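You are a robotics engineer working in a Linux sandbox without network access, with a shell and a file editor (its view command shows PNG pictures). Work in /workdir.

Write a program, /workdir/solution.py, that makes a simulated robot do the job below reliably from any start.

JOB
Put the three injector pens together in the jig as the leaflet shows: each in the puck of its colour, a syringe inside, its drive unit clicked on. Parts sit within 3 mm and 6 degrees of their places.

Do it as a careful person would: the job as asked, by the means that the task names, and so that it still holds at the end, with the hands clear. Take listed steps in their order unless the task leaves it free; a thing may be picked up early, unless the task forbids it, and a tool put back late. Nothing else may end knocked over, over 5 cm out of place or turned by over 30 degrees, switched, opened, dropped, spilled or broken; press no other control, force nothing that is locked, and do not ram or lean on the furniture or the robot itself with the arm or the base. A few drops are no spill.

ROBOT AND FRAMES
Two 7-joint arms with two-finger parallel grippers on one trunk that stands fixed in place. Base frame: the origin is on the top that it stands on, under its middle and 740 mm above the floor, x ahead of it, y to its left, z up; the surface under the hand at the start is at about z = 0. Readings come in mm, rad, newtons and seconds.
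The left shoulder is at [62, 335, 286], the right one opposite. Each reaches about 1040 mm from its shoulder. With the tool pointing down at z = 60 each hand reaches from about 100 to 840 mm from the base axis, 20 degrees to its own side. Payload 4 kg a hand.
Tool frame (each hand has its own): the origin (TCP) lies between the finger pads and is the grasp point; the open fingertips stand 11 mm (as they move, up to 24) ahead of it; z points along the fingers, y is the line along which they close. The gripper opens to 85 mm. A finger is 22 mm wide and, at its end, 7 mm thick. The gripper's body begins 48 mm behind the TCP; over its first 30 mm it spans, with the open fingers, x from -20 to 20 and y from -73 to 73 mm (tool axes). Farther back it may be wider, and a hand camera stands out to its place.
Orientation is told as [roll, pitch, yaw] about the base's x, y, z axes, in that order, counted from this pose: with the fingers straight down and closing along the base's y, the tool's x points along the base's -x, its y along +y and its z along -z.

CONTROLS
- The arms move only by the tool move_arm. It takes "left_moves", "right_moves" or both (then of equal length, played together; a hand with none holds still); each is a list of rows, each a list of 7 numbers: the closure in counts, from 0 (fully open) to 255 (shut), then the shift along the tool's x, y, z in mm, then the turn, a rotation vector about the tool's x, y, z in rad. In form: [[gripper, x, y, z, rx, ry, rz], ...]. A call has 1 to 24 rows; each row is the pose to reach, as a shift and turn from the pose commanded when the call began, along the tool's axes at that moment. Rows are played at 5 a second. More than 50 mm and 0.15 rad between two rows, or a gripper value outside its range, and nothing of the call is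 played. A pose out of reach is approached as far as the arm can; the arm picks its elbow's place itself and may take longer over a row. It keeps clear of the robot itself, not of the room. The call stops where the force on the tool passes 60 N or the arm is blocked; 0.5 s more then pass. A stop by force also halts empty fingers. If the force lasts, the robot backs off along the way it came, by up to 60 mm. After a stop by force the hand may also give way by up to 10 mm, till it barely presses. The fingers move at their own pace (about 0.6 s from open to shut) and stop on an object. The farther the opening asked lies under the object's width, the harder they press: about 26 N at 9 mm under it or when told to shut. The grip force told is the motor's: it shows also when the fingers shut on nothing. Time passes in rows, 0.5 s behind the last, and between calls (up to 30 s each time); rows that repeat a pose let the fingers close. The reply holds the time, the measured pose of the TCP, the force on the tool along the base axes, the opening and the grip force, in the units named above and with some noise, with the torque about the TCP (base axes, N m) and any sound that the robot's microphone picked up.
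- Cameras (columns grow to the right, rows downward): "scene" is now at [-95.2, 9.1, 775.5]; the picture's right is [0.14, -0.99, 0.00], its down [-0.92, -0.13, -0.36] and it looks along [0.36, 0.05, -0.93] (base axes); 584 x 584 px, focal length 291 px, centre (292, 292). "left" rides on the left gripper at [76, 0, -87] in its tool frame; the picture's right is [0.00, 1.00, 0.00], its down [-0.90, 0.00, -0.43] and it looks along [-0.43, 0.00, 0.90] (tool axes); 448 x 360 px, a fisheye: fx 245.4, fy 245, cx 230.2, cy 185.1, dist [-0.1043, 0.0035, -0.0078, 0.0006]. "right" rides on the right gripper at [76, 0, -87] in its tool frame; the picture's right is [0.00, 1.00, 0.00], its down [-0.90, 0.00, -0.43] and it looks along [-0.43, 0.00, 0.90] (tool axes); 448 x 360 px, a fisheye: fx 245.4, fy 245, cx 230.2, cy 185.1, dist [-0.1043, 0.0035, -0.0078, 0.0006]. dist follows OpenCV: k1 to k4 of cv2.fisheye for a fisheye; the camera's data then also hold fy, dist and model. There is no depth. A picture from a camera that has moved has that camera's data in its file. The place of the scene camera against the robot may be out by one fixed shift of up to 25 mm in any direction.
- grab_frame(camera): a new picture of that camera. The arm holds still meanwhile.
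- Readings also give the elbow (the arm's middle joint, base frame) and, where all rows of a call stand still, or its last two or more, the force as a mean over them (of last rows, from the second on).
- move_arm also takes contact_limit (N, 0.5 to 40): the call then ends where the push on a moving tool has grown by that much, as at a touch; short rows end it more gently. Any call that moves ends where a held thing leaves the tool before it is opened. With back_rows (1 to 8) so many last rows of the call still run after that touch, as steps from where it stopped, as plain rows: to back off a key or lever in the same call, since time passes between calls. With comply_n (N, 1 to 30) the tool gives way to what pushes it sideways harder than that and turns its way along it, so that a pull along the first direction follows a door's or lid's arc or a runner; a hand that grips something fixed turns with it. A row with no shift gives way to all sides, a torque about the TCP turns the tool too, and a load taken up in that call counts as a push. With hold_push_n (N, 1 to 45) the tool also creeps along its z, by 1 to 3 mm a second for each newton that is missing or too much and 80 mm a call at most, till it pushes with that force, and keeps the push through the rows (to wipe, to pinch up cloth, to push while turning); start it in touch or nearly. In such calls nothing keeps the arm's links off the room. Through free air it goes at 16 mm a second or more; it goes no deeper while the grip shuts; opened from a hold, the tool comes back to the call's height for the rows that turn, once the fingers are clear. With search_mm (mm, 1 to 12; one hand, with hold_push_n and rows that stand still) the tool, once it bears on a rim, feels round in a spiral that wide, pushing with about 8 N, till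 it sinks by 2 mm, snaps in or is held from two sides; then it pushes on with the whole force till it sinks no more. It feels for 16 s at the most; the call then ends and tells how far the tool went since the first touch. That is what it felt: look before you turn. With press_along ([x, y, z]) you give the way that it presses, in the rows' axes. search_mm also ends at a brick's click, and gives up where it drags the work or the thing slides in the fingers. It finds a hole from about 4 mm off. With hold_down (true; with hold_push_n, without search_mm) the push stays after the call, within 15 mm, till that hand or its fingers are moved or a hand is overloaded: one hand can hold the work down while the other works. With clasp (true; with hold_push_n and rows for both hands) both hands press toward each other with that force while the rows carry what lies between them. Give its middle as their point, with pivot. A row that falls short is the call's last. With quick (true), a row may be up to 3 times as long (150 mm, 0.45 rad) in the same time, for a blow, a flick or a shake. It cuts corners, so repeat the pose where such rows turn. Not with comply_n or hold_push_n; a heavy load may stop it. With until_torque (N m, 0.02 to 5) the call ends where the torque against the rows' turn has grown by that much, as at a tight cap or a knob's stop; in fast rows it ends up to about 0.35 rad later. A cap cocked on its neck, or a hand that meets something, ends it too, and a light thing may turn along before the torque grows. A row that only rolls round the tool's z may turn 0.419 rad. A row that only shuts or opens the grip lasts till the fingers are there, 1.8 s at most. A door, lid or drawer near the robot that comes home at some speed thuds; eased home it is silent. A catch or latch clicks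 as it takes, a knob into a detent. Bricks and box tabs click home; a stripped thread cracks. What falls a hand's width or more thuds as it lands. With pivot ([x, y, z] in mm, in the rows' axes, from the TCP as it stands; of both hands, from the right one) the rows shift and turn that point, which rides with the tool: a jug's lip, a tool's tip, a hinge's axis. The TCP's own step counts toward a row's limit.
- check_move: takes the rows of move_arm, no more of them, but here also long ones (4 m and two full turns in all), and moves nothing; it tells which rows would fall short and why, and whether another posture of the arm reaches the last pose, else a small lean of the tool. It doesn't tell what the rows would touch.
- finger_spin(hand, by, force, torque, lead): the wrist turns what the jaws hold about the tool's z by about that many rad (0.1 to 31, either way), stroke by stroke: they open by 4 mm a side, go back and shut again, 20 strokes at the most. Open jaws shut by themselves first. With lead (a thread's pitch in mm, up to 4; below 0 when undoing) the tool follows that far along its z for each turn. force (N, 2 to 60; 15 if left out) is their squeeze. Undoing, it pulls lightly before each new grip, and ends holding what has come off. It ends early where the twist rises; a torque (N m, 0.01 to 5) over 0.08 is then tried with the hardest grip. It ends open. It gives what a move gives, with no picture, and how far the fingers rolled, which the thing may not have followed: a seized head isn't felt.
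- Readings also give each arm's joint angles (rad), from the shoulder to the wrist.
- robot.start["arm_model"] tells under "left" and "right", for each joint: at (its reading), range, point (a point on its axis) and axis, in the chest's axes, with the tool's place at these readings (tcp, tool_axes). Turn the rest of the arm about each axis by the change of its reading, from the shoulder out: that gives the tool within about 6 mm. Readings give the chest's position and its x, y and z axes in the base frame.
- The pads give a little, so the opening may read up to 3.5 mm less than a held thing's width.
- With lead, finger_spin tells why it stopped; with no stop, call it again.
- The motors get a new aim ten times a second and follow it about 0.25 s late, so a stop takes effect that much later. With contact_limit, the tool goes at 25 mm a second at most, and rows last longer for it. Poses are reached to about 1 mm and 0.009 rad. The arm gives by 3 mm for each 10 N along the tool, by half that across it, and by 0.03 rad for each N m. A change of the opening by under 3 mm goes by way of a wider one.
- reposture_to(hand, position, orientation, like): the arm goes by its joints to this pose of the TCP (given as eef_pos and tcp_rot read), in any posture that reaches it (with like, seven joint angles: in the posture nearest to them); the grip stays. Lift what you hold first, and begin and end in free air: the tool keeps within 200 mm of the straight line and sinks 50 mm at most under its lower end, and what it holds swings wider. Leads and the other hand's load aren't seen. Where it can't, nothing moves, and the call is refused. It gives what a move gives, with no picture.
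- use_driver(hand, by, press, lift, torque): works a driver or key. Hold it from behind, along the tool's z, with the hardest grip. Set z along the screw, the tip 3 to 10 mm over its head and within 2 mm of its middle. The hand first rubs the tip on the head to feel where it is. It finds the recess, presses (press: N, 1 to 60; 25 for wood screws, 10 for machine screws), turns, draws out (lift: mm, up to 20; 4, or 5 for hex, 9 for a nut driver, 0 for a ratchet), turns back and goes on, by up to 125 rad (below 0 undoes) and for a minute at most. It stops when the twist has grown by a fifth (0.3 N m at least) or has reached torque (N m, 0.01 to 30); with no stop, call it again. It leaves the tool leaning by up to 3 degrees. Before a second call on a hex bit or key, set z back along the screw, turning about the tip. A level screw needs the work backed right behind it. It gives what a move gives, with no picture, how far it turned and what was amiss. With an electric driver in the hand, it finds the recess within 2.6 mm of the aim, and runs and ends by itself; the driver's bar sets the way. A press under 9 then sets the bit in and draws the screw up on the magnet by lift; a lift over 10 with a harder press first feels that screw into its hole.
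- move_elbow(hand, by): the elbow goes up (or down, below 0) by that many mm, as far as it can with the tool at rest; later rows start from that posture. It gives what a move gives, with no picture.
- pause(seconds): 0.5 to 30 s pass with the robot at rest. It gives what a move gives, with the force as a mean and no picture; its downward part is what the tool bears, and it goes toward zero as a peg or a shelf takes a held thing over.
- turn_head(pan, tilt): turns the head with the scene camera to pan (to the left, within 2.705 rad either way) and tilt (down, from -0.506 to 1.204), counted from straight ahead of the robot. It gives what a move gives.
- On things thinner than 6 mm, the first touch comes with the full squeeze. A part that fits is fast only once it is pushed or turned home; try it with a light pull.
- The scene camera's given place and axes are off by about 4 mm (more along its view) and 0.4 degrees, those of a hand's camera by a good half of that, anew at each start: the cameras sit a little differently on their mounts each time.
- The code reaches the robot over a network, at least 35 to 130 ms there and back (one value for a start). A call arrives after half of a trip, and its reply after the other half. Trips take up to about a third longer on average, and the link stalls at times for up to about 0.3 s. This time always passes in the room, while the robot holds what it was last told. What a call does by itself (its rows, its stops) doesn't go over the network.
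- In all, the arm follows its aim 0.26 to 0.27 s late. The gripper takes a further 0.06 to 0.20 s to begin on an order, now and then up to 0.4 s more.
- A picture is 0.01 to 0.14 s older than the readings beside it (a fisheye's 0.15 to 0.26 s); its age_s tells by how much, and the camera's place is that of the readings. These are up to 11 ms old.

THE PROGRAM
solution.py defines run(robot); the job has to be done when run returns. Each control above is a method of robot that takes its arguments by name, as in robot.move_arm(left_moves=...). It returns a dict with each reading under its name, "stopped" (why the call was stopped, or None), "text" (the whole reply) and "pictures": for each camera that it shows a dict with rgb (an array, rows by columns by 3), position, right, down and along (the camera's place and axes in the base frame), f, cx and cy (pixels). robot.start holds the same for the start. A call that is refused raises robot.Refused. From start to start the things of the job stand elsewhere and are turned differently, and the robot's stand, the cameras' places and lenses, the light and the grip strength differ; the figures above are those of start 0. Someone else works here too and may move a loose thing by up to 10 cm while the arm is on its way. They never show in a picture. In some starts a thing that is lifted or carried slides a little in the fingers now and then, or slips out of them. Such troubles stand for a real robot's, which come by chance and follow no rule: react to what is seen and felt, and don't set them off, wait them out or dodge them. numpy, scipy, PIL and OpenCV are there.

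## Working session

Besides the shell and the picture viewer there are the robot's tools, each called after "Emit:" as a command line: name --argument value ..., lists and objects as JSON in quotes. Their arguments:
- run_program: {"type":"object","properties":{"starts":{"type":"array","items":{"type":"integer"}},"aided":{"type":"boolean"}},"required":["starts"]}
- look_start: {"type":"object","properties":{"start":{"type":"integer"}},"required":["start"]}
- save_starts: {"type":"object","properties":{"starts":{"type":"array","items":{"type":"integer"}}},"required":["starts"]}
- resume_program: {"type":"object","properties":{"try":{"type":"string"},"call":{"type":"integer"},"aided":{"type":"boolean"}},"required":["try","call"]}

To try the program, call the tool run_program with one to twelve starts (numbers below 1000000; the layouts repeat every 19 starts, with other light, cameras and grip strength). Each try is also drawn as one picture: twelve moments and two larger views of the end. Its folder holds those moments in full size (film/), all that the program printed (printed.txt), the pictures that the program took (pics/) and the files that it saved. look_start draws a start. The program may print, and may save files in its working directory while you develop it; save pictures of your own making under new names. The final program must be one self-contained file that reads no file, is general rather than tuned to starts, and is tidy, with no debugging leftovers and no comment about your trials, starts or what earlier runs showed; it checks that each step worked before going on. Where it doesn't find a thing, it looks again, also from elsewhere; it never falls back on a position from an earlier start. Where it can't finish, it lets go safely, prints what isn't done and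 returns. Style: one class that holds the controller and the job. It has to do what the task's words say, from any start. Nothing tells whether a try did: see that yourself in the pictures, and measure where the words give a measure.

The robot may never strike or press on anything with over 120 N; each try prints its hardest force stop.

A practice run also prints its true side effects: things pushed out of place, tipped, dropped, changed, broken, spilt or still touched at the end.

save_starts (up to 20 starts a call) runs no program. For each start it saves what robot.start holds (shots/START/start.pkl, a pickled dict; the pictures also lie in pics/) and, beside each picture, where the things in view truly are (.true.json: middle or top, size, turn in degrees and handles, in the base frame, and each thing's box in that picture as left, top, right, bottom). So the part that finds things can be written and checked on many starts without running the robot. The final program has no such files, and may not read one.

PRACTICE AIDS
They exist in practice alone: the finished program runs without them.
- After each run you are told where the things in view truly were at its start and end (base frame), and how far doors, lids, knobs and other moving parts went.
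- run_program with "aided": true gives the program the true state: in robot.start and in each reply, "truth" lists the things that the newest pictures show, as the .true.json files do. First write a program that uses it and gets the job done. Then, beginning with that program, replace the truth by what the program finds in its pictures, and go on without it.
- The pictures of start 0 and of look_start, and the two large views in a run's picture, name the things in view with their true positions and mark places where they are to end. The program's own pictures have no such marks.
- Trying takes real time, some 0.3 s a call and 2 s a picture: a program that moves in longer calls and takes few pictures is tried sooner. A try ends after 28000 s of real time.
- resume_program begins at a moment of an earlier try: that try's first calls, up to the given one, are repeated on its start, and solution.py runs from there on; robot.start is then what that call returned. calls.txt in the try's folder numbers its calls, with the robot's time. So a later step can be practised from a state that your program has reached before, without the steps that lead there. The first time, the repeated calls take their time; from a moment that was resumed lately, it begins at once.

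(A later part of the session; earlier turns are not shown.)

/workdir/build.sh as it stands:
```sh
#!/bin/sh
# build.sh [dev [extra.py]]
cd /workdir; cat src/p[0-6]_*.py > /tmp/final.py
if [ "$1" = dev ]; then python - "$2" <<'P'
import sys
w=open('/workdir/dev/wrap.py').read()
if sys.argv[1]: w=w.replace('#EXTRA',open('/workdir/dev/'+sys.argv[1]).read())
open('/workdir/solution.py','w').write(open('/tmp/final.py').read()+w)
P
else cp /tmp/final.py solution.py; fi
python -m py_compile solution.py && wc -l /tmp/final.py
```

```bash
cd /workdir; cat src/p5*
```

```text
    # ------------------------------------------------------------------ finding

    @staticmethod
    def spread(view, heights, paint):
        """Maps of the table at these heights: what `paint` makes of a view, and whether it shows the place."""
        size, coarse, free = TABLE.shape[1::-1], cv2.resize(TABLE, None, fx=0.25, fy=0.25), view.image[..., 3:]
        layers = np.float32(np.dstack([paint(tones(view.image)), np.ones_like(free)]) * free)
        return np.array([sample(layers, cv2.resize(project(view, coarse + UP * z), size)) for z in heights])

    def merge(self, views, heights, paint):
        """The mean of the views' maps. It fades where few of them show the place."""
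        total = sum(self.spread(view, heights, paint) for view in views)
        return total[..., :-1] / (total[..., -1:] + 0.4)

    def change_maps(self, views, heights):
        """How much each place differs from the first survey, with each view held against the one most like it."""
        total = 0
        for view in views:
            before = min(self.first_views, default=changed(view, image=np.ones_like(view.image)),
                         key=lambda other: norm(other.place - view.place) + 100 * norm(other.axes - view.axes).max())
            now, then = (self.spread(seen, heights, lambda tone: tone) for seen in (view, before))
            total = total + (now - then * np.float32((1, 1, 1, 0))) * (now * then > 0.98)[..., 3:]
        return norm(total[..., :3] * (0.25, 1, 1)) / (total[..., 3] + 0.7)

    def colour_maps(self, views, heights, colour):
        """How much the views agree on finding this colour at each place and height."""
        maps = self.merge(views, heights, lambda tone: likeness(tone, np.float32(LOOK[colour])))
        return [votes[..., 0] * (self.before_leaflet(TABLE + UP * z) > 8) for votes, z in zip(maps, heights)]

    @staticmethod
    def respond(votes, stencil, size, yaw):
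        """How a map responds to a stencil, a function of two lengths, at each place."""
        x, y = np.meshgrid(*[np.arange(-size, size + 1, CELL)] * 2)
        return cv2.filter2D(votes, -1, np.float32(stencil(x * np.cos(yaw) + y * np.sin(yaw), y * np.cos(yaw) - x * np.sin(yaw))))

    @staticmethod
    def peaks(maps, count, apart):
        """The strongest separate peaks of a stack of table maps, as (layer, place)."""
        best, layer, found = np.max(maps, 0).ravel(), np.argmax(maps, 0).ravel(), []
        places = TABLE.reshape(-1, 3)
        for _ in range(count):
            index = best.argmax()
            found.append((layer[index], places[index]))
            best[norm(places - places[index]) < apart] = -np.inf
        return found

    def match(self, votes, stencil, size, yaws):
        """The place and the yaw at which a stencil fits a map best."""
        for _ in range(2):
            layer, place = self.peaks([self.respond(votes, stencil, size, yaw) for yaw in yaws], 1, 0)[0]
            yaw, yaws = yaws[layer], yaws[layer] + np.radians(np.arange(-4, 5))
        return place, yaw

    def find_leaflet(self, views):
        """The leaflet's lower edge: paper behind a line of its width, and none before or beside it."""
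        paper = self.merge(views, [0], lambda tone: np.clip((tone[..., 1] - tone[..., 2]) / 0.2, 0, 1) * (tone[..., 0] > -0.1))

        def edge(x, y):
            return (abs(x) < 14) * np.where(abs(y) < LEAFLET.half_width, np.sign(x), -1.0 * (x > 0))

        foot, yaw = self.match(paper[0, ..., 0], edge, 250, np.radians(np.arange(-18, 19, 6)))
        self.leaflet = Record(foot=foot, yaw=yaw)

    def find_wall(self, views):
        """The wall stands behind the leaflet, where the blue mat ends."""
        blue = self.merge(views, [0], lambda tone: tone[..., 1] - tone[..., 2] < 0.1)[0, ..., 0].sum(0)
        ahead = TABLE[0, 3:-3, 0]
        self.wall = ahead[((blue[:-6] - blue[6:]) * (ahead > self.leaflet.foot[0] + 120)).argmax()] - 20

    def find_boards(self, views):
        """The two dark boards with their holders, and the jig's plate under the pucks."""
        dark = self.merge(views, [BOARD], lambda tone: np.clip((tone[..., 1] - tone[..., 2]) / 0.1, 0, 1) * (tone[..., 0] < -0.2))
        dark = dark[0, ..., 0] * (self.before_leaflet(TABLE) > 0)
        first, _, last = feet = [puck.foot for puck in self.pucks.values()]
        self.slabs, self.holders = [(np.mean(feet, axis=0), bearing(last - first), (136, 40), PLATE)], []
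        for half, rows in BOARDS:
            def board(x, y):
                outside = np.maximum(abs(x) - half[0], abs(y) - half[1])
                return (outside < 12) * np.where(outside > -12, -np.sign(outside), 0.2)

            centre, yaw = self.match(dark, board, 145, np.radians(np.arange(0, 180, 6)))
            self.slabs.append((centre, yaw, half, BOARD))
            ways = [[upright(kind, None, centre + frame(yaw) @ (along, way * across, BOARD))
                     for kind, across in rows.items() for along in (-HOLDER_PITCH, 0, HOLDER_PITCH)] for way in (1, -1)]
            self.holders += max(ways, key=lambda holders: sum(self.refine(holder, views, 2 * SLIDING, rounds=4).score
                                                              for holder in holders if holder.kind in OUTLINE))
            dark[(abs((TABLE - centre) @ frame(yaw))[..., :2] < half).all(-1)] = 0

    def find_pucks(self, views):
        """Rough places of the pucks: the best ring of each colour at the height of their tops."""
        for colour in COLOURS:
            votes = self.colour_maps(views, [RIM["shell"]], colour)[0]
            place, _ = self.match(votes, lambda x, y: abs(np.hypot(x, y) - 17) < 5.5, 25, [0])
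            self.pucks[colour] = self.refine(upright("puck", colour, place + UP * PLATE), views, 3 * SLIDING)
            if self.pucks[colour].score < SEEN:
                raise RuntimeError(f"the {colour} puck is not seen")

    def calibrate(self, views):
        """Fit how the working hand's camera truly sits, and the pucks' places, to its views of the jig."""
        top, sightings = UP * LENGTH["puck"], []
        for view in views:
            for index, puck in enumerate(self.pucks.values()):
                rim = puck.foot + top + 26 * level(YAWS[::3])
                clear = sample(view.image, project(view, rim[None]))[..., 3].mean() > 0.8
                if clear and unit(view.place - puck.foot)[2] > 0.65:
                    seen = self.refine(puck, [view], 3 * SLIDING)
                    if seen.score > SEEN:
                        sightings.append((view, index, project(view, seen.foot + top)))
        if len(sightings) < 6:
            raise RuntimeError("too few clear sights of the pucks")
        usual = np.repeat([2.0, 0.004], 3)

        def misfit(x):
            feet = np.c_[x[6:].reshape(3, 2), [PLATE] * 3]
            for view in views:
                self.aim(view, x[:6] * usual)
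            errors = [project(view, feet[index] + top) - pixel for view, index, pixel in sightings]
            return np.concatenate([*errors, 0.12 * x[:6]])

        def slopes(x):
            return np.stack([(misfit(x + step) - misfit(x - step)) / 0.4 for step in 0.2 * np.eye(12)], 1)

        start = np.concatenate([np.zeros(6), *(puck.foot[:2] for puck in self.pucks.values())])
        fit = least_squares(misfit, start, slopes, loss="soft_l1", f_scale=0.2)
        self.mount[self.hand] = fit.x[:6] * usual
        for view in views:
            self.aim(view, self.mount[self.hand])
        for puck, place in zip(self.pucks.values(), fit.x[6:].reshape(3, 2)):
            puck.foot = np.array([*place, PLATE])

    def best_guess(self, part, along, axes, views):
        """A rough fit of a part that rests on something, with that point of its length where its foot is given."""
        feet = part.foot - axes * along
        lowest = feet[:, 2] + np.minimum(axes[:, 2], 0) * LENGTH[part.kind] - RADIUS[part.kind] * norm(axes[:, :2])
        feet[:, 2] -= lowest - np.clip(lowest, 0, BOARD)
        views = self.nearest(views, part.foot)
        index = self.score(part, feet, axes, views, 0.4 * RADIUS[part.kind]).argmax()
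        return self.refine(changed(part, foot=feet[index], axis=axes[index]), views, 4 * np.tile(np.eye(3), 2), rounds=4)

    def best_fits(self, guesses, views, count):
        """Full fits of the best guesses. What lies in the leaflet's face is one of its drawings."""
        def real(part):
            ends = part.foot + np.outer((0, LENGTH[part.kind]), part.axis)
            return self.before_leaflet(ends).min() > RADIUS[part.kind] - 4 and -3 < ends[:, 2].min() < 45

        guesses = sorted(filter(real, guesses), key=lambda guess: -guess.score)[:count]
        return list(filter(real, (self.fit_freely(guess, views, 2.5) for guess in guesses)))

    def find_coloured(self, kind, colour, views):
        """Fits of a shell or drive unit to the spots of its colour, however it may rest there."""
        heights = (11, 22, 38, 64, 75)
        maps = [cv2.GaussianBlur(votes, (0, 0), 2) for votes in self.colour_maps(views, heights, colour)]
        fallen = np.vstack([unit(level(YAWS) + rise * UP) for rise in (-0.5, -0.2, 0, 0.2, 0.5, 1)])
        guesses = [self.best_guess(upright(kind, colour, place + UP * heights[layer]), np.mean(BAND[kind]), axes, views)
                   for layer, place in self.peaks(maps, 6, 20) for axes in (UP[None], -UP[None], fallen)]
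        return self.best_fits(guesses, views, 2)

    def find_askew(self, colour, views):
        """A fit of a drive unit as sitting askew on the neck of its pen."""
        drive = upright("drive", colour, seated("drive", self.pucks[colour]).foot + 5 * UP)
        axes = np.vstack([unit(UP + lean * level(YAWS)) for lean in (0.15, 0.3, 0.45)])
        scores = self.score(drive, drive.foot + 0 * axes, axes, self.nearest(views, middle(drive)), 3.0)
        return self.fit_freely(changed(drive, axis=axes[scores.argmax()]), views, 2.5)

    def find_fallen_syringes(self, views):
        """Fits of a syringe to streaks of its size that were not there in the first survey."""
        def streak(x, y):
            return (abs(x) < 36) * ((abs(y) < 4) - 0.5 * (abs(abs(y) - 12) < 4))

        def new(part):
            return self.score(part, part.foot[None], part.axis[None], self.nearest(self.first_views, middle(part))) < 0.6 * part.score

        heights, yaws, maps, guesses = (6, 17), YAWS / 2, [], []
        on_mat = (TABLE[..., 0] < self.wall) & (abs(TABLE[..., 1] - self.slabs[0][0][1]) < MAT)
        for height, change in zip(heights, self.change_maps(views, heights)):
            within = on_mat & (self.before_leaflet(TABLE + UP * height) > (0 if self.first_views else 20))
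            maps += [self.respond(np.minimum(change, 0.12) * within, streak, 40, yaw) for yaw in yaws]
        for layer, place in self.peaks(maps, 10, 30):
            height, way = heights[layer // len(yaws)], level(yaws[layer % len(yaws)])
            along, rise = (grid.reshape(-1, 1) for grid in np.meshgrid(np.arange(28, 53, 4), np.linspace(-0.3, 0.3, 5)))
            guesses += [self.best_guess(upright("syringe", None, place + UP * height), along, unit(sign * way + rise * UP), views)
                        for sign in (1, -1)]
        return self.best_fits(filter(new, guesses), views, 5)

    def search(self, kind, colour, views):
        """Fits of such a part anywhere in the views, beside the things that are already found."""
        views = [self.without(view, [*self.pucks.values(), *self.fitted.values(), *self.loose]) for view in views]
        if not colour:
            return self.find_fallen_syringes(views)
        askew = [self.find_askew(colour, views)] if kind == "drive" and ("shell", colour) in self.fitted else []
        return askew + self.find_coloured(kind, colour, views)

    def lacking(self, kind, colour):
        """How many parts of this kind and colour are neither fitted nor found."""
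        return (1 if colour else 3) - sum((part.kind, part.colour) == (kind, colour) for part in (*self.fitted.values(), *self.loose))

    def adopt(self, fits):
        """Take the best of these fits for the parts that are lacking."""
        for part in sorted(fits, key=lambda part: -part.score):
            apart = not any(overlap(part, other) for other in (*self.fitted.values(), *self.loose))
            if apart and self.lacking(part.kind, part.colour) and self.has_its_colour(part, self.views):
                self.loose.append(part)

    def check_pens(self):
        """See what is in the pucks. Gives the drive units that sit on their pens without having clicked."""
        known, self.fitted, unclicked = self.fitted, {}, []
        for colour, puck in self.pucks.items():
            shell, drive = (self.refine(seated(kind, puck), self.views, SLIDING, 0.002) for kind in ("shell", "drive"))
            capped = drive.score > SEEN and self.has_its_colour(drive, self.views)
            if capped or shell.score > SEEN:
                self.fitted["shell", colour] = seated("shell", puck) if capped else shell
                if capped or ("syringe", colour) in known or colour == self.pen and not self.neck_is_open(shell, self.views):
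                    self.fitted["syringe", colour] = seated("syringe", puck)
            if capped and colour in self.clicked:
                self.fitted["drive", colour] = drive
            elif capped:
                unclicked.append(drive)
        return unclicked

    def find_parts(self, convincing):
        """Find all parts: in the pens, in the holders, where they last were, or else anywhere."""
        guesses = [upright(kind, colour, holder.foot) for kind, colour in SORTS for holder in self.holders
                   if (kind, holder.kind) in (("shell", "cup"), ("syringe", "tube"))]
        fits = self.check_pens() + [self.measure(part, self.views) for part in self.loose]
        fits += [self.stand(guess, self.views) for guess in guesses if self.has_its_colour(guess, self.views)]
        self.loose = []
        self.adopt(part for part in fits if part.score > SURE)
        for sorts in (SORTS[:-1], SORTS[-1:]):
            fits += [part for sort in sorts if self.lacking(*sort) for part in self.search(*sort, self.views)]
            self.adopt(part for part in fits if (part.kind, part.colour) in sorts and convincing(part))

    def look_closer(self):
        """Look from all round at each part that lies or is hardly seen, and find the parts anew."""
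        spots = []

        def examined(part):
            return any(norm(middle(part) - spot) < 45 for spot in spots)

        for _ in range(5):
            self.find_parts(lambda part: part.score > (SEEN if examined(part) else SEEN / 2))
            doubtful = [part for part in self.loose if (part.axis[2] < 1 or part.score < SURE) and not examined(part)]
            if not doubtful:
                break
            spots.append(middle(doubtful[0]))
            self.views += self.look_round(spots[-1])
        self.loose = [part for part in self.loose if part.score > SEEN]

    def survey(self, again=False):
        """Look over the table and find everything.

        The second hand is spared if the first sees all. When looking again, both look, from other places.
        """
        stray = self.random.uniform((-20, 0, -0.4), (0, 50, 0.4)) * again
        self.views = []
        for hand in sorted(SIDE, key=lambda hand: hand != self.hand):
            if self.views and self.first_views and not again:
                self.find_parts(lambda part: part.score > SURE)
                if not any(self.lacking(*sort) for sort in SORTS):
                    break
            self.use(hand)
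            self.gap = 0.0
            views = self.look_from(self.station(x + stray[0], y - np.sign(y) * stray[1], z, yaw + stray[2])
                                   for x, y, z, yaw in SURVEY)
            self.find_leaflet(self.views + views)
            self.find_wall(self.views + views)
            if not self.mount:
                self.find_pucks(views)
            views += self.look_at_jig()
            if hand not in self.mount:
                self.calibrate(views)
            self.views += views
            self.find_boards(self.views)
        self.look_closer()
        self.first_views = self.first_views or [self.without(view, self.loose, 8.0) for view in self.views]
```

```bash
cd /workdir; cat src/p6*; cat dev/wrap.py
```

```text
    # ------------------------------------------------------------------ handling

    def holding(self):
        return bool(self.held) and self.reading("finger_gap") > 4

    def foot_height(self):
        return carried(self.held, *self.pose()).foot[2]

    def upright_at(self, foot, axes):
        """The pose nearest to these axes in which the held part is upright with its foot there."""
        axes = turn(swing(axes @ self.held.axis, UP)) @ axes
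        return foot - axes @ self.held.foot, axes

    def replace(self, part, by=None):
        self.loose = [other for other in self.loose if other is not part] + [by] * bool(by)
        return by

    def inspect(self, part):
        """Look at a fallen part from all round, and find how it lies."""
        self.views = self.look_round(middle(part))
        self.replace(part)
        fits = [self.fit_freely(guess, self.views, 2.5) for guess in (part, reversed_part(part))]
        fits += [fit for fit in self.search(part.kind, part.colour, self.views) if norm(middle(fit) - middle(part)) < 110]
        seen = max(fits, key=lambda fit: fit.score)
        if seen.score < SEEN:
            raise RuntimeError(f"the {part.kind} is not where it seemed to be")
        return self.replace(part, seen)

    def reach_for(self, part, plan, beyond=0.0):
        """Bring the open fingers to the part, following it with the camera. Gives the part as last seen."""
        self.use(plan.hand)
        self.gap, grip, axes, views = plan.grip.gap, plan.grip, plan.axes, []
        self.travel(plan.place + UP * 60, axes)
        for far in (True, False):
            views.append(self.look())
            seen = self.measure(part, views)
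            if seen.score < SEEN or norm(middle(seen) - middle(part)) > 7:
                raise RuntimeError(f"the {part.kind} is no longer where it was seen")
            part = self.replace(part, seen)
            axes = turn(swing(axes @ grip.axis, part.axis)) @ axes
            place = part.foot - axes @ grip.foot
            if far:
                self.line(place + UP * 45, axes)
            if far or norm(place - self.pose()[0]) > 0.8:
                if self.line(place + UP * beyond * far, axes, step=5, rest=1, contact_limit=3):
                    if self.pose()[0][2] - place[2] > 2.5:
                        raise RuntimeError(f"the fingers met something on the way to the {part.kind}")
                    self.rise(1.0)
        return part

    def pick(self, part, plan):
        part, grip = self.reach_for(part, plan), plan.grip
        self.set_fingers(0.0)
        if not grip.width - 4 < self.reading("finger_gap") < grip.width + 5:
            self.set_fingers(grip.gap)
            raise RuntimeError(f"the fingers did not close on the {part.kind}")
        self.held = changed(grip, foot=in_tool(part, *self.pose()).foot * (1, 0, 1), firm=part.settled)
        self.replace(part)
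        self.rise(45, step=9)

    def rake(self, part, plan):
        """Press lightly on a fallen part with the fingertips astride it, and draw it into the open."""
        part = self.reach_for(part, plan, 6.0)
        self.press(3)
        self.line(self.aimed[0] + plan.shift, step=4, hold_push_n=3, press_along=(-self.aimed[1][2]).tolist())
        self.rise(40, step=8)
        return self.replace(part, changed(part, foot=part.foot + plan.shift))

    def let_go(self):
        """Open the fingers, lift them off, and give the part's pose."""
        part = carried(self.held, *self.pose())
        self.set_fingers(self.held.gap)
        self.held = None
        self.rise(60, step=15, rest=1)
        return Record(kind=part.kind, colour=part.colour, foot=part.foot, axis=part.axis, holder=None)

    def set_down(self, goals):
        """Stand or lay the held part on the open table."""
        place, axes, goal = self.plan_put(goals)
        self.travel(place + UP * 70, axes)
        views = [self.look()]
        self.rise(-25, rest=1)
        self.measure_held(views + [self.look()])
        part = carried(self.held, place, axes)
        if goal.upright:
            place, axes = self.upright_at(part.foot * (1, 1, 0), axes)
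        self.line(place + UP * 25, axes)
        if not self.line(place - UP * 15, step=2, contact_limit=2):
            raise RuntimeError(f"the {part.kind} did not come to rest on the table")
        part = self.let_go()
        part = self.stand(part, [self.look()]) if goal.upright else part
        self.loose.append(part)
        if goal.upright and part.score < SEEN:
            raise RuntimeError(f"the {part.kind} did not stay standing")
        return part

    def advance(self, part, moves, seat=None):
        """Pick the part up for its seat, or else stand it in the open, lay it there or draw it there.

        Gives the part as it then rests, or None once it is held. Easy moves come first, the less so the more
        moves have been made with it.
        """
        if part.axis[2] < 1:
            part = self.inspect(part)
        lies, grips = part.axis[2] < 0.95, self.grips(part)
        options = [(grips, self.free_spots(part, upright, 9 if upright else 5))
                   for upright in (True, False)[part.kind == "syringe":]]
        if seat and (part.kind == "syringe" or not lies):
            # The camera cannot tell how a part swivels in the fingers if it sees it square from the side.
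            options.insert(0, ([grip for grip in grips if grip.pitch > -0.6], [seat]))
        for limit in (EASY * (1 + moves) + 2 * max(self.unease.values()), BLOCKED)[not lies:]:
            for grips, goals in options:
                plan = self.plan(part, grips, goals, limit)
                if plan:
                    self.pick(part, plan)
                    return None if goals[0] is seat else self.set_down(goals)
            plan = self.plan_rake(part) if lies else None
            if plan and (plan.gain > 2 or limit == BLOCKED):
                return self.rake(part, plan)
        raise RuntimeError(f"no way to grip the {part.kind}")

    # ------------------------------------------------------------------ the job

    def seat(self, kind):
        """The goal of a part of this kind in the pen in work."""
        place = np.array([*self.pucks[self.pen].foot[:2], SEAT[kind]])
        return Record(place=place, upright=True, rim=RIM[kind], cost=0)

    def view_of_rim(self, rim, axes, height):
        """A view with the held part so high over the rim, and just so far aside that it does not hide it."""
        place, axes = self.upright_at(rim + UP * height, axes)
        shifts = np.reshape(np.arange(0, 80, 8)[:, None, None] * level(YAWS[::3]), (-1, 3))
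        spheres = self.spheres()
        rays, around = unit((rim - place - shifts) @ axes - LENS), spheres[:, :3] - LENS
        hidden = (norm(np.cross(rays[:, None], around)) < spheres[:, 3] + 0.06 * norm(around)) & (spheres[:, 2] > -90)
        costs = self.strain(place + shifts, np.array([axes] * len(shifts)), self.held.width)[self.hand]
        hidden = hidden.any(1) | (shifts @ axes[:, 0] > 1)
        place = place + shifts[(costs + EASY * hidden + norm(shifts) / 10 + abs(shifts @ axes[:, 1]) / 20).argmin()]
        if norm(place - self.aimed[0]) < 45 and norm(rotvec(axes @ self.aimed[1].T)) < 0.7:
            self.line(place, axes, rest=1)
        else:
            self.travel(place, axes)
        return self.look()

    def line_up(self, kind):
        """Bring the held part to its pen and measure both. Gives the pen's axis and the tool's axes, or None."""
        goal = self.seat(kind)
        base = self.pucks[self.pen] if kind == "shell" else self.fitted["shell", self.pen]
        axes = self.plan_put([goal])[1]
        rim = np.array([*goal.place[:2], goal.rim])
        for _ in range(3):
            views = [self.view_of_rim(rim, axes, height) for height in (68, 45)]
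            axes = self.upright_at(rim, axes)[1]
            if not self.measure_held(views):
                return None
            if norm(self.upright_at(rim, axes)[1] - axes).max() < 0.08:
                break
        seen = self.measure(base, [self.without(view, [carried(self.held, *view.hand)]) for view in views])
        if seen.score < 0.7 * SEEN or norm((seen.foot - rim)[:2]) > 6:
            return None
        self.line(*self.upright_at(seen.foot * (1, 1, 0) + UP * (goal.rim + 25), axes), step=12)
        return seen.foot * (1, 1, 0), axes

    def put_shell_in(self, centre, axes):
        self.settle(*self.upright_at(centre + UP * (RIM["shell"] + 5), axes))
        self.line(*self.upright_at(centre + UP * (SEAT["shell"] - 3), axes), step=4, contact_limit=3)
        if self.foot_height() > SEAT["shell"] + 6:
            self.press(8, search_mm=4)
        return self.foot_height() < RIM["shell"] - 12

    def feed(self, centre, axes, height, depth, sway):
        """Lower the held part from that height toward that depth, and that far to one side if it meets something."""
        for offset in (0 * X, Y, -Y, X, -X):
            spot = centre + sway * axes @ offset * (1, 1, 0)
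            self.settle(*self.upright_at(spot + UP * height, axes))
            self.line(*self.upright_at(spot + UP * depth, axes), step=5, contact_limit=2.5)
            if self.foot_height() < depth + 5:
                return True
            height = min(self.foot_height() + 5, RIM[self.held.kind] + 5)
            self.rise(5)
        return False

    def put_syringe_in(self, centre, axes):
        """Dip the syringe's cap into the neck, and lower it as far as the fingers allow.

        It swivels aside at a touch too light to be felt, so a picture has to show that the cap is inside.
        """
        dipped, straight = RIM["syringe"] - 15, self.held
        if not self.feed(centre, axes, RIM["syringe"] + 5, dipped, 1.8):
            return False
        self.held = changed(straight, firm=False)
        inside = self.measure_held([self.look()]) and norm((carried(self.held, *self.pose()).foot - centre)[:2]) < 6.5
        self.held = straight
        return inside and self.feed(centre, axes, dipped, self.release_height(straight, self.seat("syringe")), 1.0)

    def put_drive_on(self, centre, axes):
        """Hook the tilted drive unit's bore over the neck, right it, and push it home."""
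        rim = centre + UP * RIM["drive"]
        _, axes = self.upright_at(rim, axes)
        sides = level(YAWS[::3])
        turns = turn(0.49 * np.cross(UP, sides)) @ axes
        places = rim - turns @ self.held.foot
        side = sides[(self.strain(places, turns, 2 * RADIUS["drive"])[self.hand] + turns[:, 2, 2]).argmin()]
        lip = self.held.foot + BORE * side @ axes  # the low edge of the bore, in the tool frame

        def hooked(out, height, tilt):
            turned = turn(0.49 * tilt * np.cross(UP, side)) @ axes
            return rim + side * (NECK + out) + UP * height - turned @ lip, turned

        self.line(*hooked(4, 10, 1), rest=1)
        self.line(*hooked(4, 10, 1))
        height = -3.5
        if self.line(*hooked(4, height, 1), step=3, contact_limit=2):
            place, turned = self.pose()
            height = (place + turned @ lip - rim)[2] + 0.6
        self.play([hooked(out, height, 1) for out in (2, 0, -1.5, -3)], rest=1, contact_limit=4)
        self.play([hooked(-3, height - (height + 3.5) * t, 1 - t) for t in np.arange(1, 11) / 10], rest=1, contact_limit=4)
        self.line(*hooked(0, -14, 0), step=2, contact_limit=4)
        if self.foot_height() > SEAT["drive"] + 7.5:
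            return False
        for force in (16, 24, 32):
            self.press(force)
            if self.pen in self.clicked:
                break
        self.rise(force * 0.25)
        return self.pen in self.clicked or self.shell_follows()

    def shell_follows(self):
        """Try the drive unit with a short pull, and see whether the shell comes along."""
        self.rise(14, step=4, rest=1)
        shell = self.fitted["shell", self.pen]
        view = self.without(self.look(), [carried(self.held, *self.pose())])
        stayed, followed = self.score(shell, shell.foot + np.outer((0, 14), UP), np.array([UP, UP]), [view])
        if followed > stayed:
            self.clicked.add(self.pen)
            self.rise(-15, step=3, contact_limit=4)
        return followed > stayed

    def confirm(self, part):
        """Check in a picture that a part which has been let go is in its place. Gives it as seen, or None."""
        if part.kind == "syringe":
            poses = [stop.pose for stop in self.viewpoints(self.hand, part.foot + UP * LENGTH["syringe"], (180,) * 5)]
            views = self.look_from(sorted(poses, key=lambda pose: norm(pose[1] - self.aimed[1]).max())[:1]) or [self.look()]
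            return None if self.neck_is_open(self.measure(self.fitted["shell", self.pen], views), views) else part
        seen = self.measure(part, [self.look()])
        return seen if seen.score > SEEN and norm(seen.foot - part.foot) < 4 else None

    def fetch(self, kind):
        """Pick up the part of this kind for the pen in work, in a grip that can put it in."""
        parts = [part for part in self.loose if part.kind == kind and part.colour in (None, self.pen)]
        if not parts:
            raise RuntimeError(f"no {kind} is seen")
        part = min(parts, key=lambda part: (part.axis[2], part.foot[0]))
        for moves in range(7):
            part = self.advance(part, moves, self.seat(kind))
            if not part:
                return
        raise RuntimeError(f"no grip found that puts the {kind} in")

    def fit(self, kind):
        """Fit the part of this kind to the pen in work."""
        if (kind, self.pen) in self.fitted:
            return
        if kind != "shell":
            self.fit(STEPS[STEPS.index(kind) - 1])
        self.fetch(kind)
        put_in = {"shell": self.put_shell_in, "syringe": self.put_syringe_in, "drive": self.put_drive_on}[kind]
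        for _ in range(5):
            lined_up = self.line_up(kind)
            if lined_up and put_in(*lined_up):
                break
            self.rise(max(RIM[kind] + 25 - self.foot_height(), 0), step=8)
            self.held.firm = self.held.firm and not lined_up
            self.unease[self.hand] += 0.7
        else:
            raise RuntimeError(f"the {kind} does not go in")
        self.let_go()
        part = self.confirm(seated(kind, self.pucks[self.pen]))
        if not part:
            raise RuntimeError(f"the {kind} is not seen in its place")
        self.fitted[kind, self.pen] = part

    def make_room(self):
        """Stand up the drive units that lie, and move away those that crowd a puck."""
        for part in list(self.loose):
            crowds = min(norm((middle(part) - puck.foot)[:2]) for puck in self.pucks.values()) < 58
            if part.kind == "drive" and (crowds or part.axis[2] < 1):
                for moves in range(5):
                    part = self.advance(part, moves)
                    if part.axis[2] == 1:
                        break

    def withdraw(self):
        """Take the hand up out of the way, with anything that it still holds set down on the table."""
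        self.aimed = self.pose()
        if not self.holding():
            self.held, self.gap = None, max(self.gap, float(self.reading("finger_gap")))
        elif self.held.kind == "drive" and self.held.colour in self.clicked:
            self.let_go()
        self.rise(max(215 - self.aimed[0][2], 0), step=15)
        if self.held:
            part = carried(self.held, *self.aimed)
            goals = [changed(goal, cost=goal.cost + EASY) for goal in self.free_spots(part, False, 9)]
            self.set_down(goals + self.free_spots(part, True, 9 * (part.kind != "syringe")))

    def persist(self, step, *arguments, tries=6):
        """Do a step. After each mishap, get clear, survey the table and try again."""
        for attempt in range(tries):
            try:
                if self.unsure:
                    self.withdraw()
                    self.survey(again=attempt > 1)
                self.unsure = False
                step(*arguments)
                self.unease = dict.fromkeys(SIDE, 0.0)
                return True
            except (RuntimeError, ValueError, self.robot.Refused) as mishap:
                print(f"Mishap: {mishap}")
                self.unsure = True
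                self.unease[self.hand] += 1.0
        return False

    def begin(self):
        """Bring both arms to their waiting places and survey the table."""
        if self.first_views:
            return
        for hand in SIDE:
            self.hand = hand
            self.aimed = self.pose()
            self.unfold()
            self.park()
        self.survey()

    def review(self):
        """Look the pens over, and do again what is not as it was left."""
        done, self.views = list(self.fitted), self.look_at_jig()
        self.check_pens()
        if any(step not in self.fitted for step in done):
            self.survey()
            for kind, self.pen in done:
                self.fit(kind)

    def finish(self):
        """Leave both hands empty and clear."""
        self.withdraw()
        self.park()

    def assemble(self):
        if self.persist(self.begin, tries=3):
            self.persist(self.make_room, tries=3)
            pens = COLOURS
            for kind in STEPS:
                for self.pen in pens * 2:
                    if (kind, self.pen) not in self.fitted:
                        self.persist(self.fit, kind)
                pens = [colour for colour in pens if (kind, colour) in self.fitted]
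            self.persist(self.review, tries=2)
        for _ in range(3):
            self.unsure = False
            if self.persist(self.finish, tries=1):
                break
        missing = [f"{colour} {kind}" for kind in STEPS for colour in COLOURS if (kind, colour) not in self.fitted]
        print("Not fitted: " + ", ".join(missing) if missing else "All three pens are assembled.")


def run(robot):
    PenAssembler(robot).assemble()


# ---- development wrapper
import pickle, time, traceback
np.set_printoptions(precision=1, suppress=True, linewidth=200)
Base = PenAssembler
def show(v):
    if isinstance(v, Record) and hasattr(v, 'kind'):
        return f"<{(v.colour or '')[:1]}{v.kind[:2]} {middle(v).round(1)}" + ('' if v.axis[2] == 1 else f" ax({v.axis[0]:.2f} {v.axis[1]:.2f} {v.axis[2]:.2f})") + (f" s{v.score:.2f}>" if hasattr(v, 'score') else '>')
    return str(v)
class Spy:
    def __init__(s, robot): s.r = robot; s.start = robot.start; s.Refused = robot.Refused; s.last = None
    def __getattr__(s, n):
        def call(**k):
            s.last = getattr(s.r, n)(**k); return s.last
        return call
class Dev(Base):
    def __init__(s, robot):
        Base.__init__(s, Spy(robot)); s.out = open('log.txt', 'w'); s.shots = []; s.truth = []; s.t0 = time.process_time(); s.count = {}
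    def log(s, *a): print('%6.1f %5.1f' % (s.state['time_s'], time.process_time() - s.t0), s.hand[0], *map(show, a), file=s.out, flush=True)
    def take_reply(s, r):
        Base.take_reply(s, r)
        for l in r['text'].split('\n'):
            if not any(l.startswith(k) for k in ('time_s', 'left_', 'right_', 'chest', 'head pan', 'truth')) and 'stops so far' not in l and 'joints allow' not in l and 'as much as was asked' not in l and not l.endswith('can: row 1'): s.log('   >>', l.replace('; the commanded pose is now the measured one', '')[:150])
    def look(s):
        v = Base.look(s); g = s.robot.last; s.truth = g.get('truth', [])
        tag = '/'.join(f.name for f in traceback.extract_stack()[-5:-1] if f.name != 'w')
        s.shots.append({**{k: x for k, x in s.state.items() if k not in ('pictures', 'text')}, **g, 'tag': tag, 'hand': s.hand, 'held': s.held and vars(s.held), 'mount': dict(s.mount), 'pucks': {c: p.foot for c, p in s.pucks.items()}, 'pen': s.pen})
        return v
    def err(s, part, truth=None):
        T = [t for t in (truth or s.truth) if part.kind in t['name'] and 'board' not in t['name'] and (part.colour or '') in t['name']]
        if not T: return ''
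        t = min(T, key=lambda t: norm(middle(part) - t['centre'])); return f"err{(middle(part) - t['centre']).round(1)} tilt {np.degrees(np.arccos(np.clip(part.axis[2],-1,1))):.0f}/{t['tilt']}"
    def survey(s, again=False):
        n = len(s.shots); Base.survey(s, again); T = [t for x in s.shots[n:] for t in x.get('truth', [])]
        s.log('SURVEY', f'#{n}-{len(s.shots)}', 'leaflet', s.leaflet.foot[:2], round(np.degrees(s.leaflet.yaw)), 'wall', s.wall, 'slabs', *[f"{c[:2]}{np.degrees(y):.0f}" for c, y, *_ in s.slabs], 'fitted', len(s.fitted))
        s.log('    ', *[f"{(p.colour or '')[:1]}{p.kind[:2]} {p.score:.2f} " + (f'{middle(p).round()} {s.err(p, T)}' if p.axis[2] < 1 or 'err' not in s.err(p, T) or max(map(abs, map(float, s.err(p, T)[4:].split(']')[0].split()))) > 2.5 else 'ok') + ' |' for p in s.loose])
    def find_parts(s, c):
        Base.find_parts(s, c); s.log('  find_parts', len(s.fitted), len(s.loose), *[p for p in s.loose if p.axis[2] < 1 or p.score < SURE])
    def measure(s, part, views):
        r = Base.measure(s, part, views)
        if views is not s.views: s.log('  measure', f'#{len(s.shots)-1}', r, 'd', r.foot - part.foot, s.err(r))
        return r
    def measure_held(s, view):
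        h = s.held; r = Base.measure_held(s, view); p = carried(s.held, *s.pose())
        s.log('  held', f'#{len(s.shots)-1}', p, 'dfoot', s.held.foot - h.foot, 'daxis', np.degrees(s.held.axis - h.axis), s.err(p), 'gap', s.reading('finger_gap'), '' if r else 'NOT SEEN'); return r
    def inspect(s, part):
        r = Base.inspect(s, part); s.log('inspect', f'#{len(s.shots)-1}', part, r, s.err(r)); return r
    def reach_for(s, part, plan, *a):
        g = plan.grip; s.log('RAKE' if a else 'PICK', part, plan.hand, getattr(plan, 'shift', ''), f'gap {g.gap:.0f}', f'cost {plan.cost:.1f} pitch {np.degrees(g.pitch):.0f} contact {g.contact} s {(g.contact - g.foot) @ g.axis:.0f} lean {np.degrees(np.arccos(min(1,-plan.axes[2,2]))):.0f}')
        return Base.reach_for(s, part, plan, *a)
    def travel(s, place, axes):
        Base.travel(s, place, axes); q = s.reading('joint angles')
        if abs(q[2]) > 0.6: s.log('posture', q, place)
    def play(s, poses, rest=0, **feel):
        poses = list(poses); q = s.reading('joint angles')
        try: return Base.play(s, poses, rest, **feel)
        except RuntimeError:
            s.log('play failed', len(poses), 'from', poses[0][0], 'to', poses[-1][0], 'at', s.pose()[0], 'q', q, s.reading('joint angles'), 'want', joints(s.hand, *poses[min(19, len(poses) - 1)])[0]); raise
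    def neck_is_open(s, shell, views):
        r = Base.neck_is_open(s, shell, views); s.log('  neck open', r); return r
    def persist(s, step, *a, **k):
        def step2(*a):
            try: return step(*a)
            except Exception as e: s.log('MISHAP', step.__name__, a, s.pen, repr(e)[:150], [f.name for f in traceback.extract_tb(e.__traceback__)][1:]); raise
        return Base.persist(s, step2, *a, **k)
def traced(name):
    def w(s, *a, **k):
        r = getattr(Base, name)(s, *a, **k); s.log(name, s.pen, '->', r, *(['foot', carried(s.held, *s.pose()).foot] if s.held else [])); return r
    setattr(Dev, name, w)
for name in ('review', 'put_shell_in', 'put_syringe_in', 'feed', 'put_drive_on', 'confirm', 'set_down', 'shell_follows', 'rake'): traced(name)
#EXTRA
def run(robot):
    j = Dev(robot)
    try: j.assemble()
    except Exception: j.log('CRASH', traceback.format_exc()); raise
    finally:
        j.log('END', len(j.fitted)); pickle.dump(j.shots, open('shots.pkl', 'wb'))
```

```bash
cd /workdir; ./build.sh; grep -n "open(\|pickle\|truth\|print(" solution.py
```

```text
1544 /tmp/final.py
893:    def neck_is_open(self, shell, views):
1114:                if capped or ("syringe", colour) in known or colour == self.pen and not self.neck_is_open(shell, self.views):
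1421:            return None if self.neck_is_open(self.measure(self.fitted["shell", self.pen], views), views) else part
1495:                print(f"Mishap: {mishap}")
1540:        print("Not fitted: " + ", ".join(missing) if missing else "All three pens are assembled.")
```

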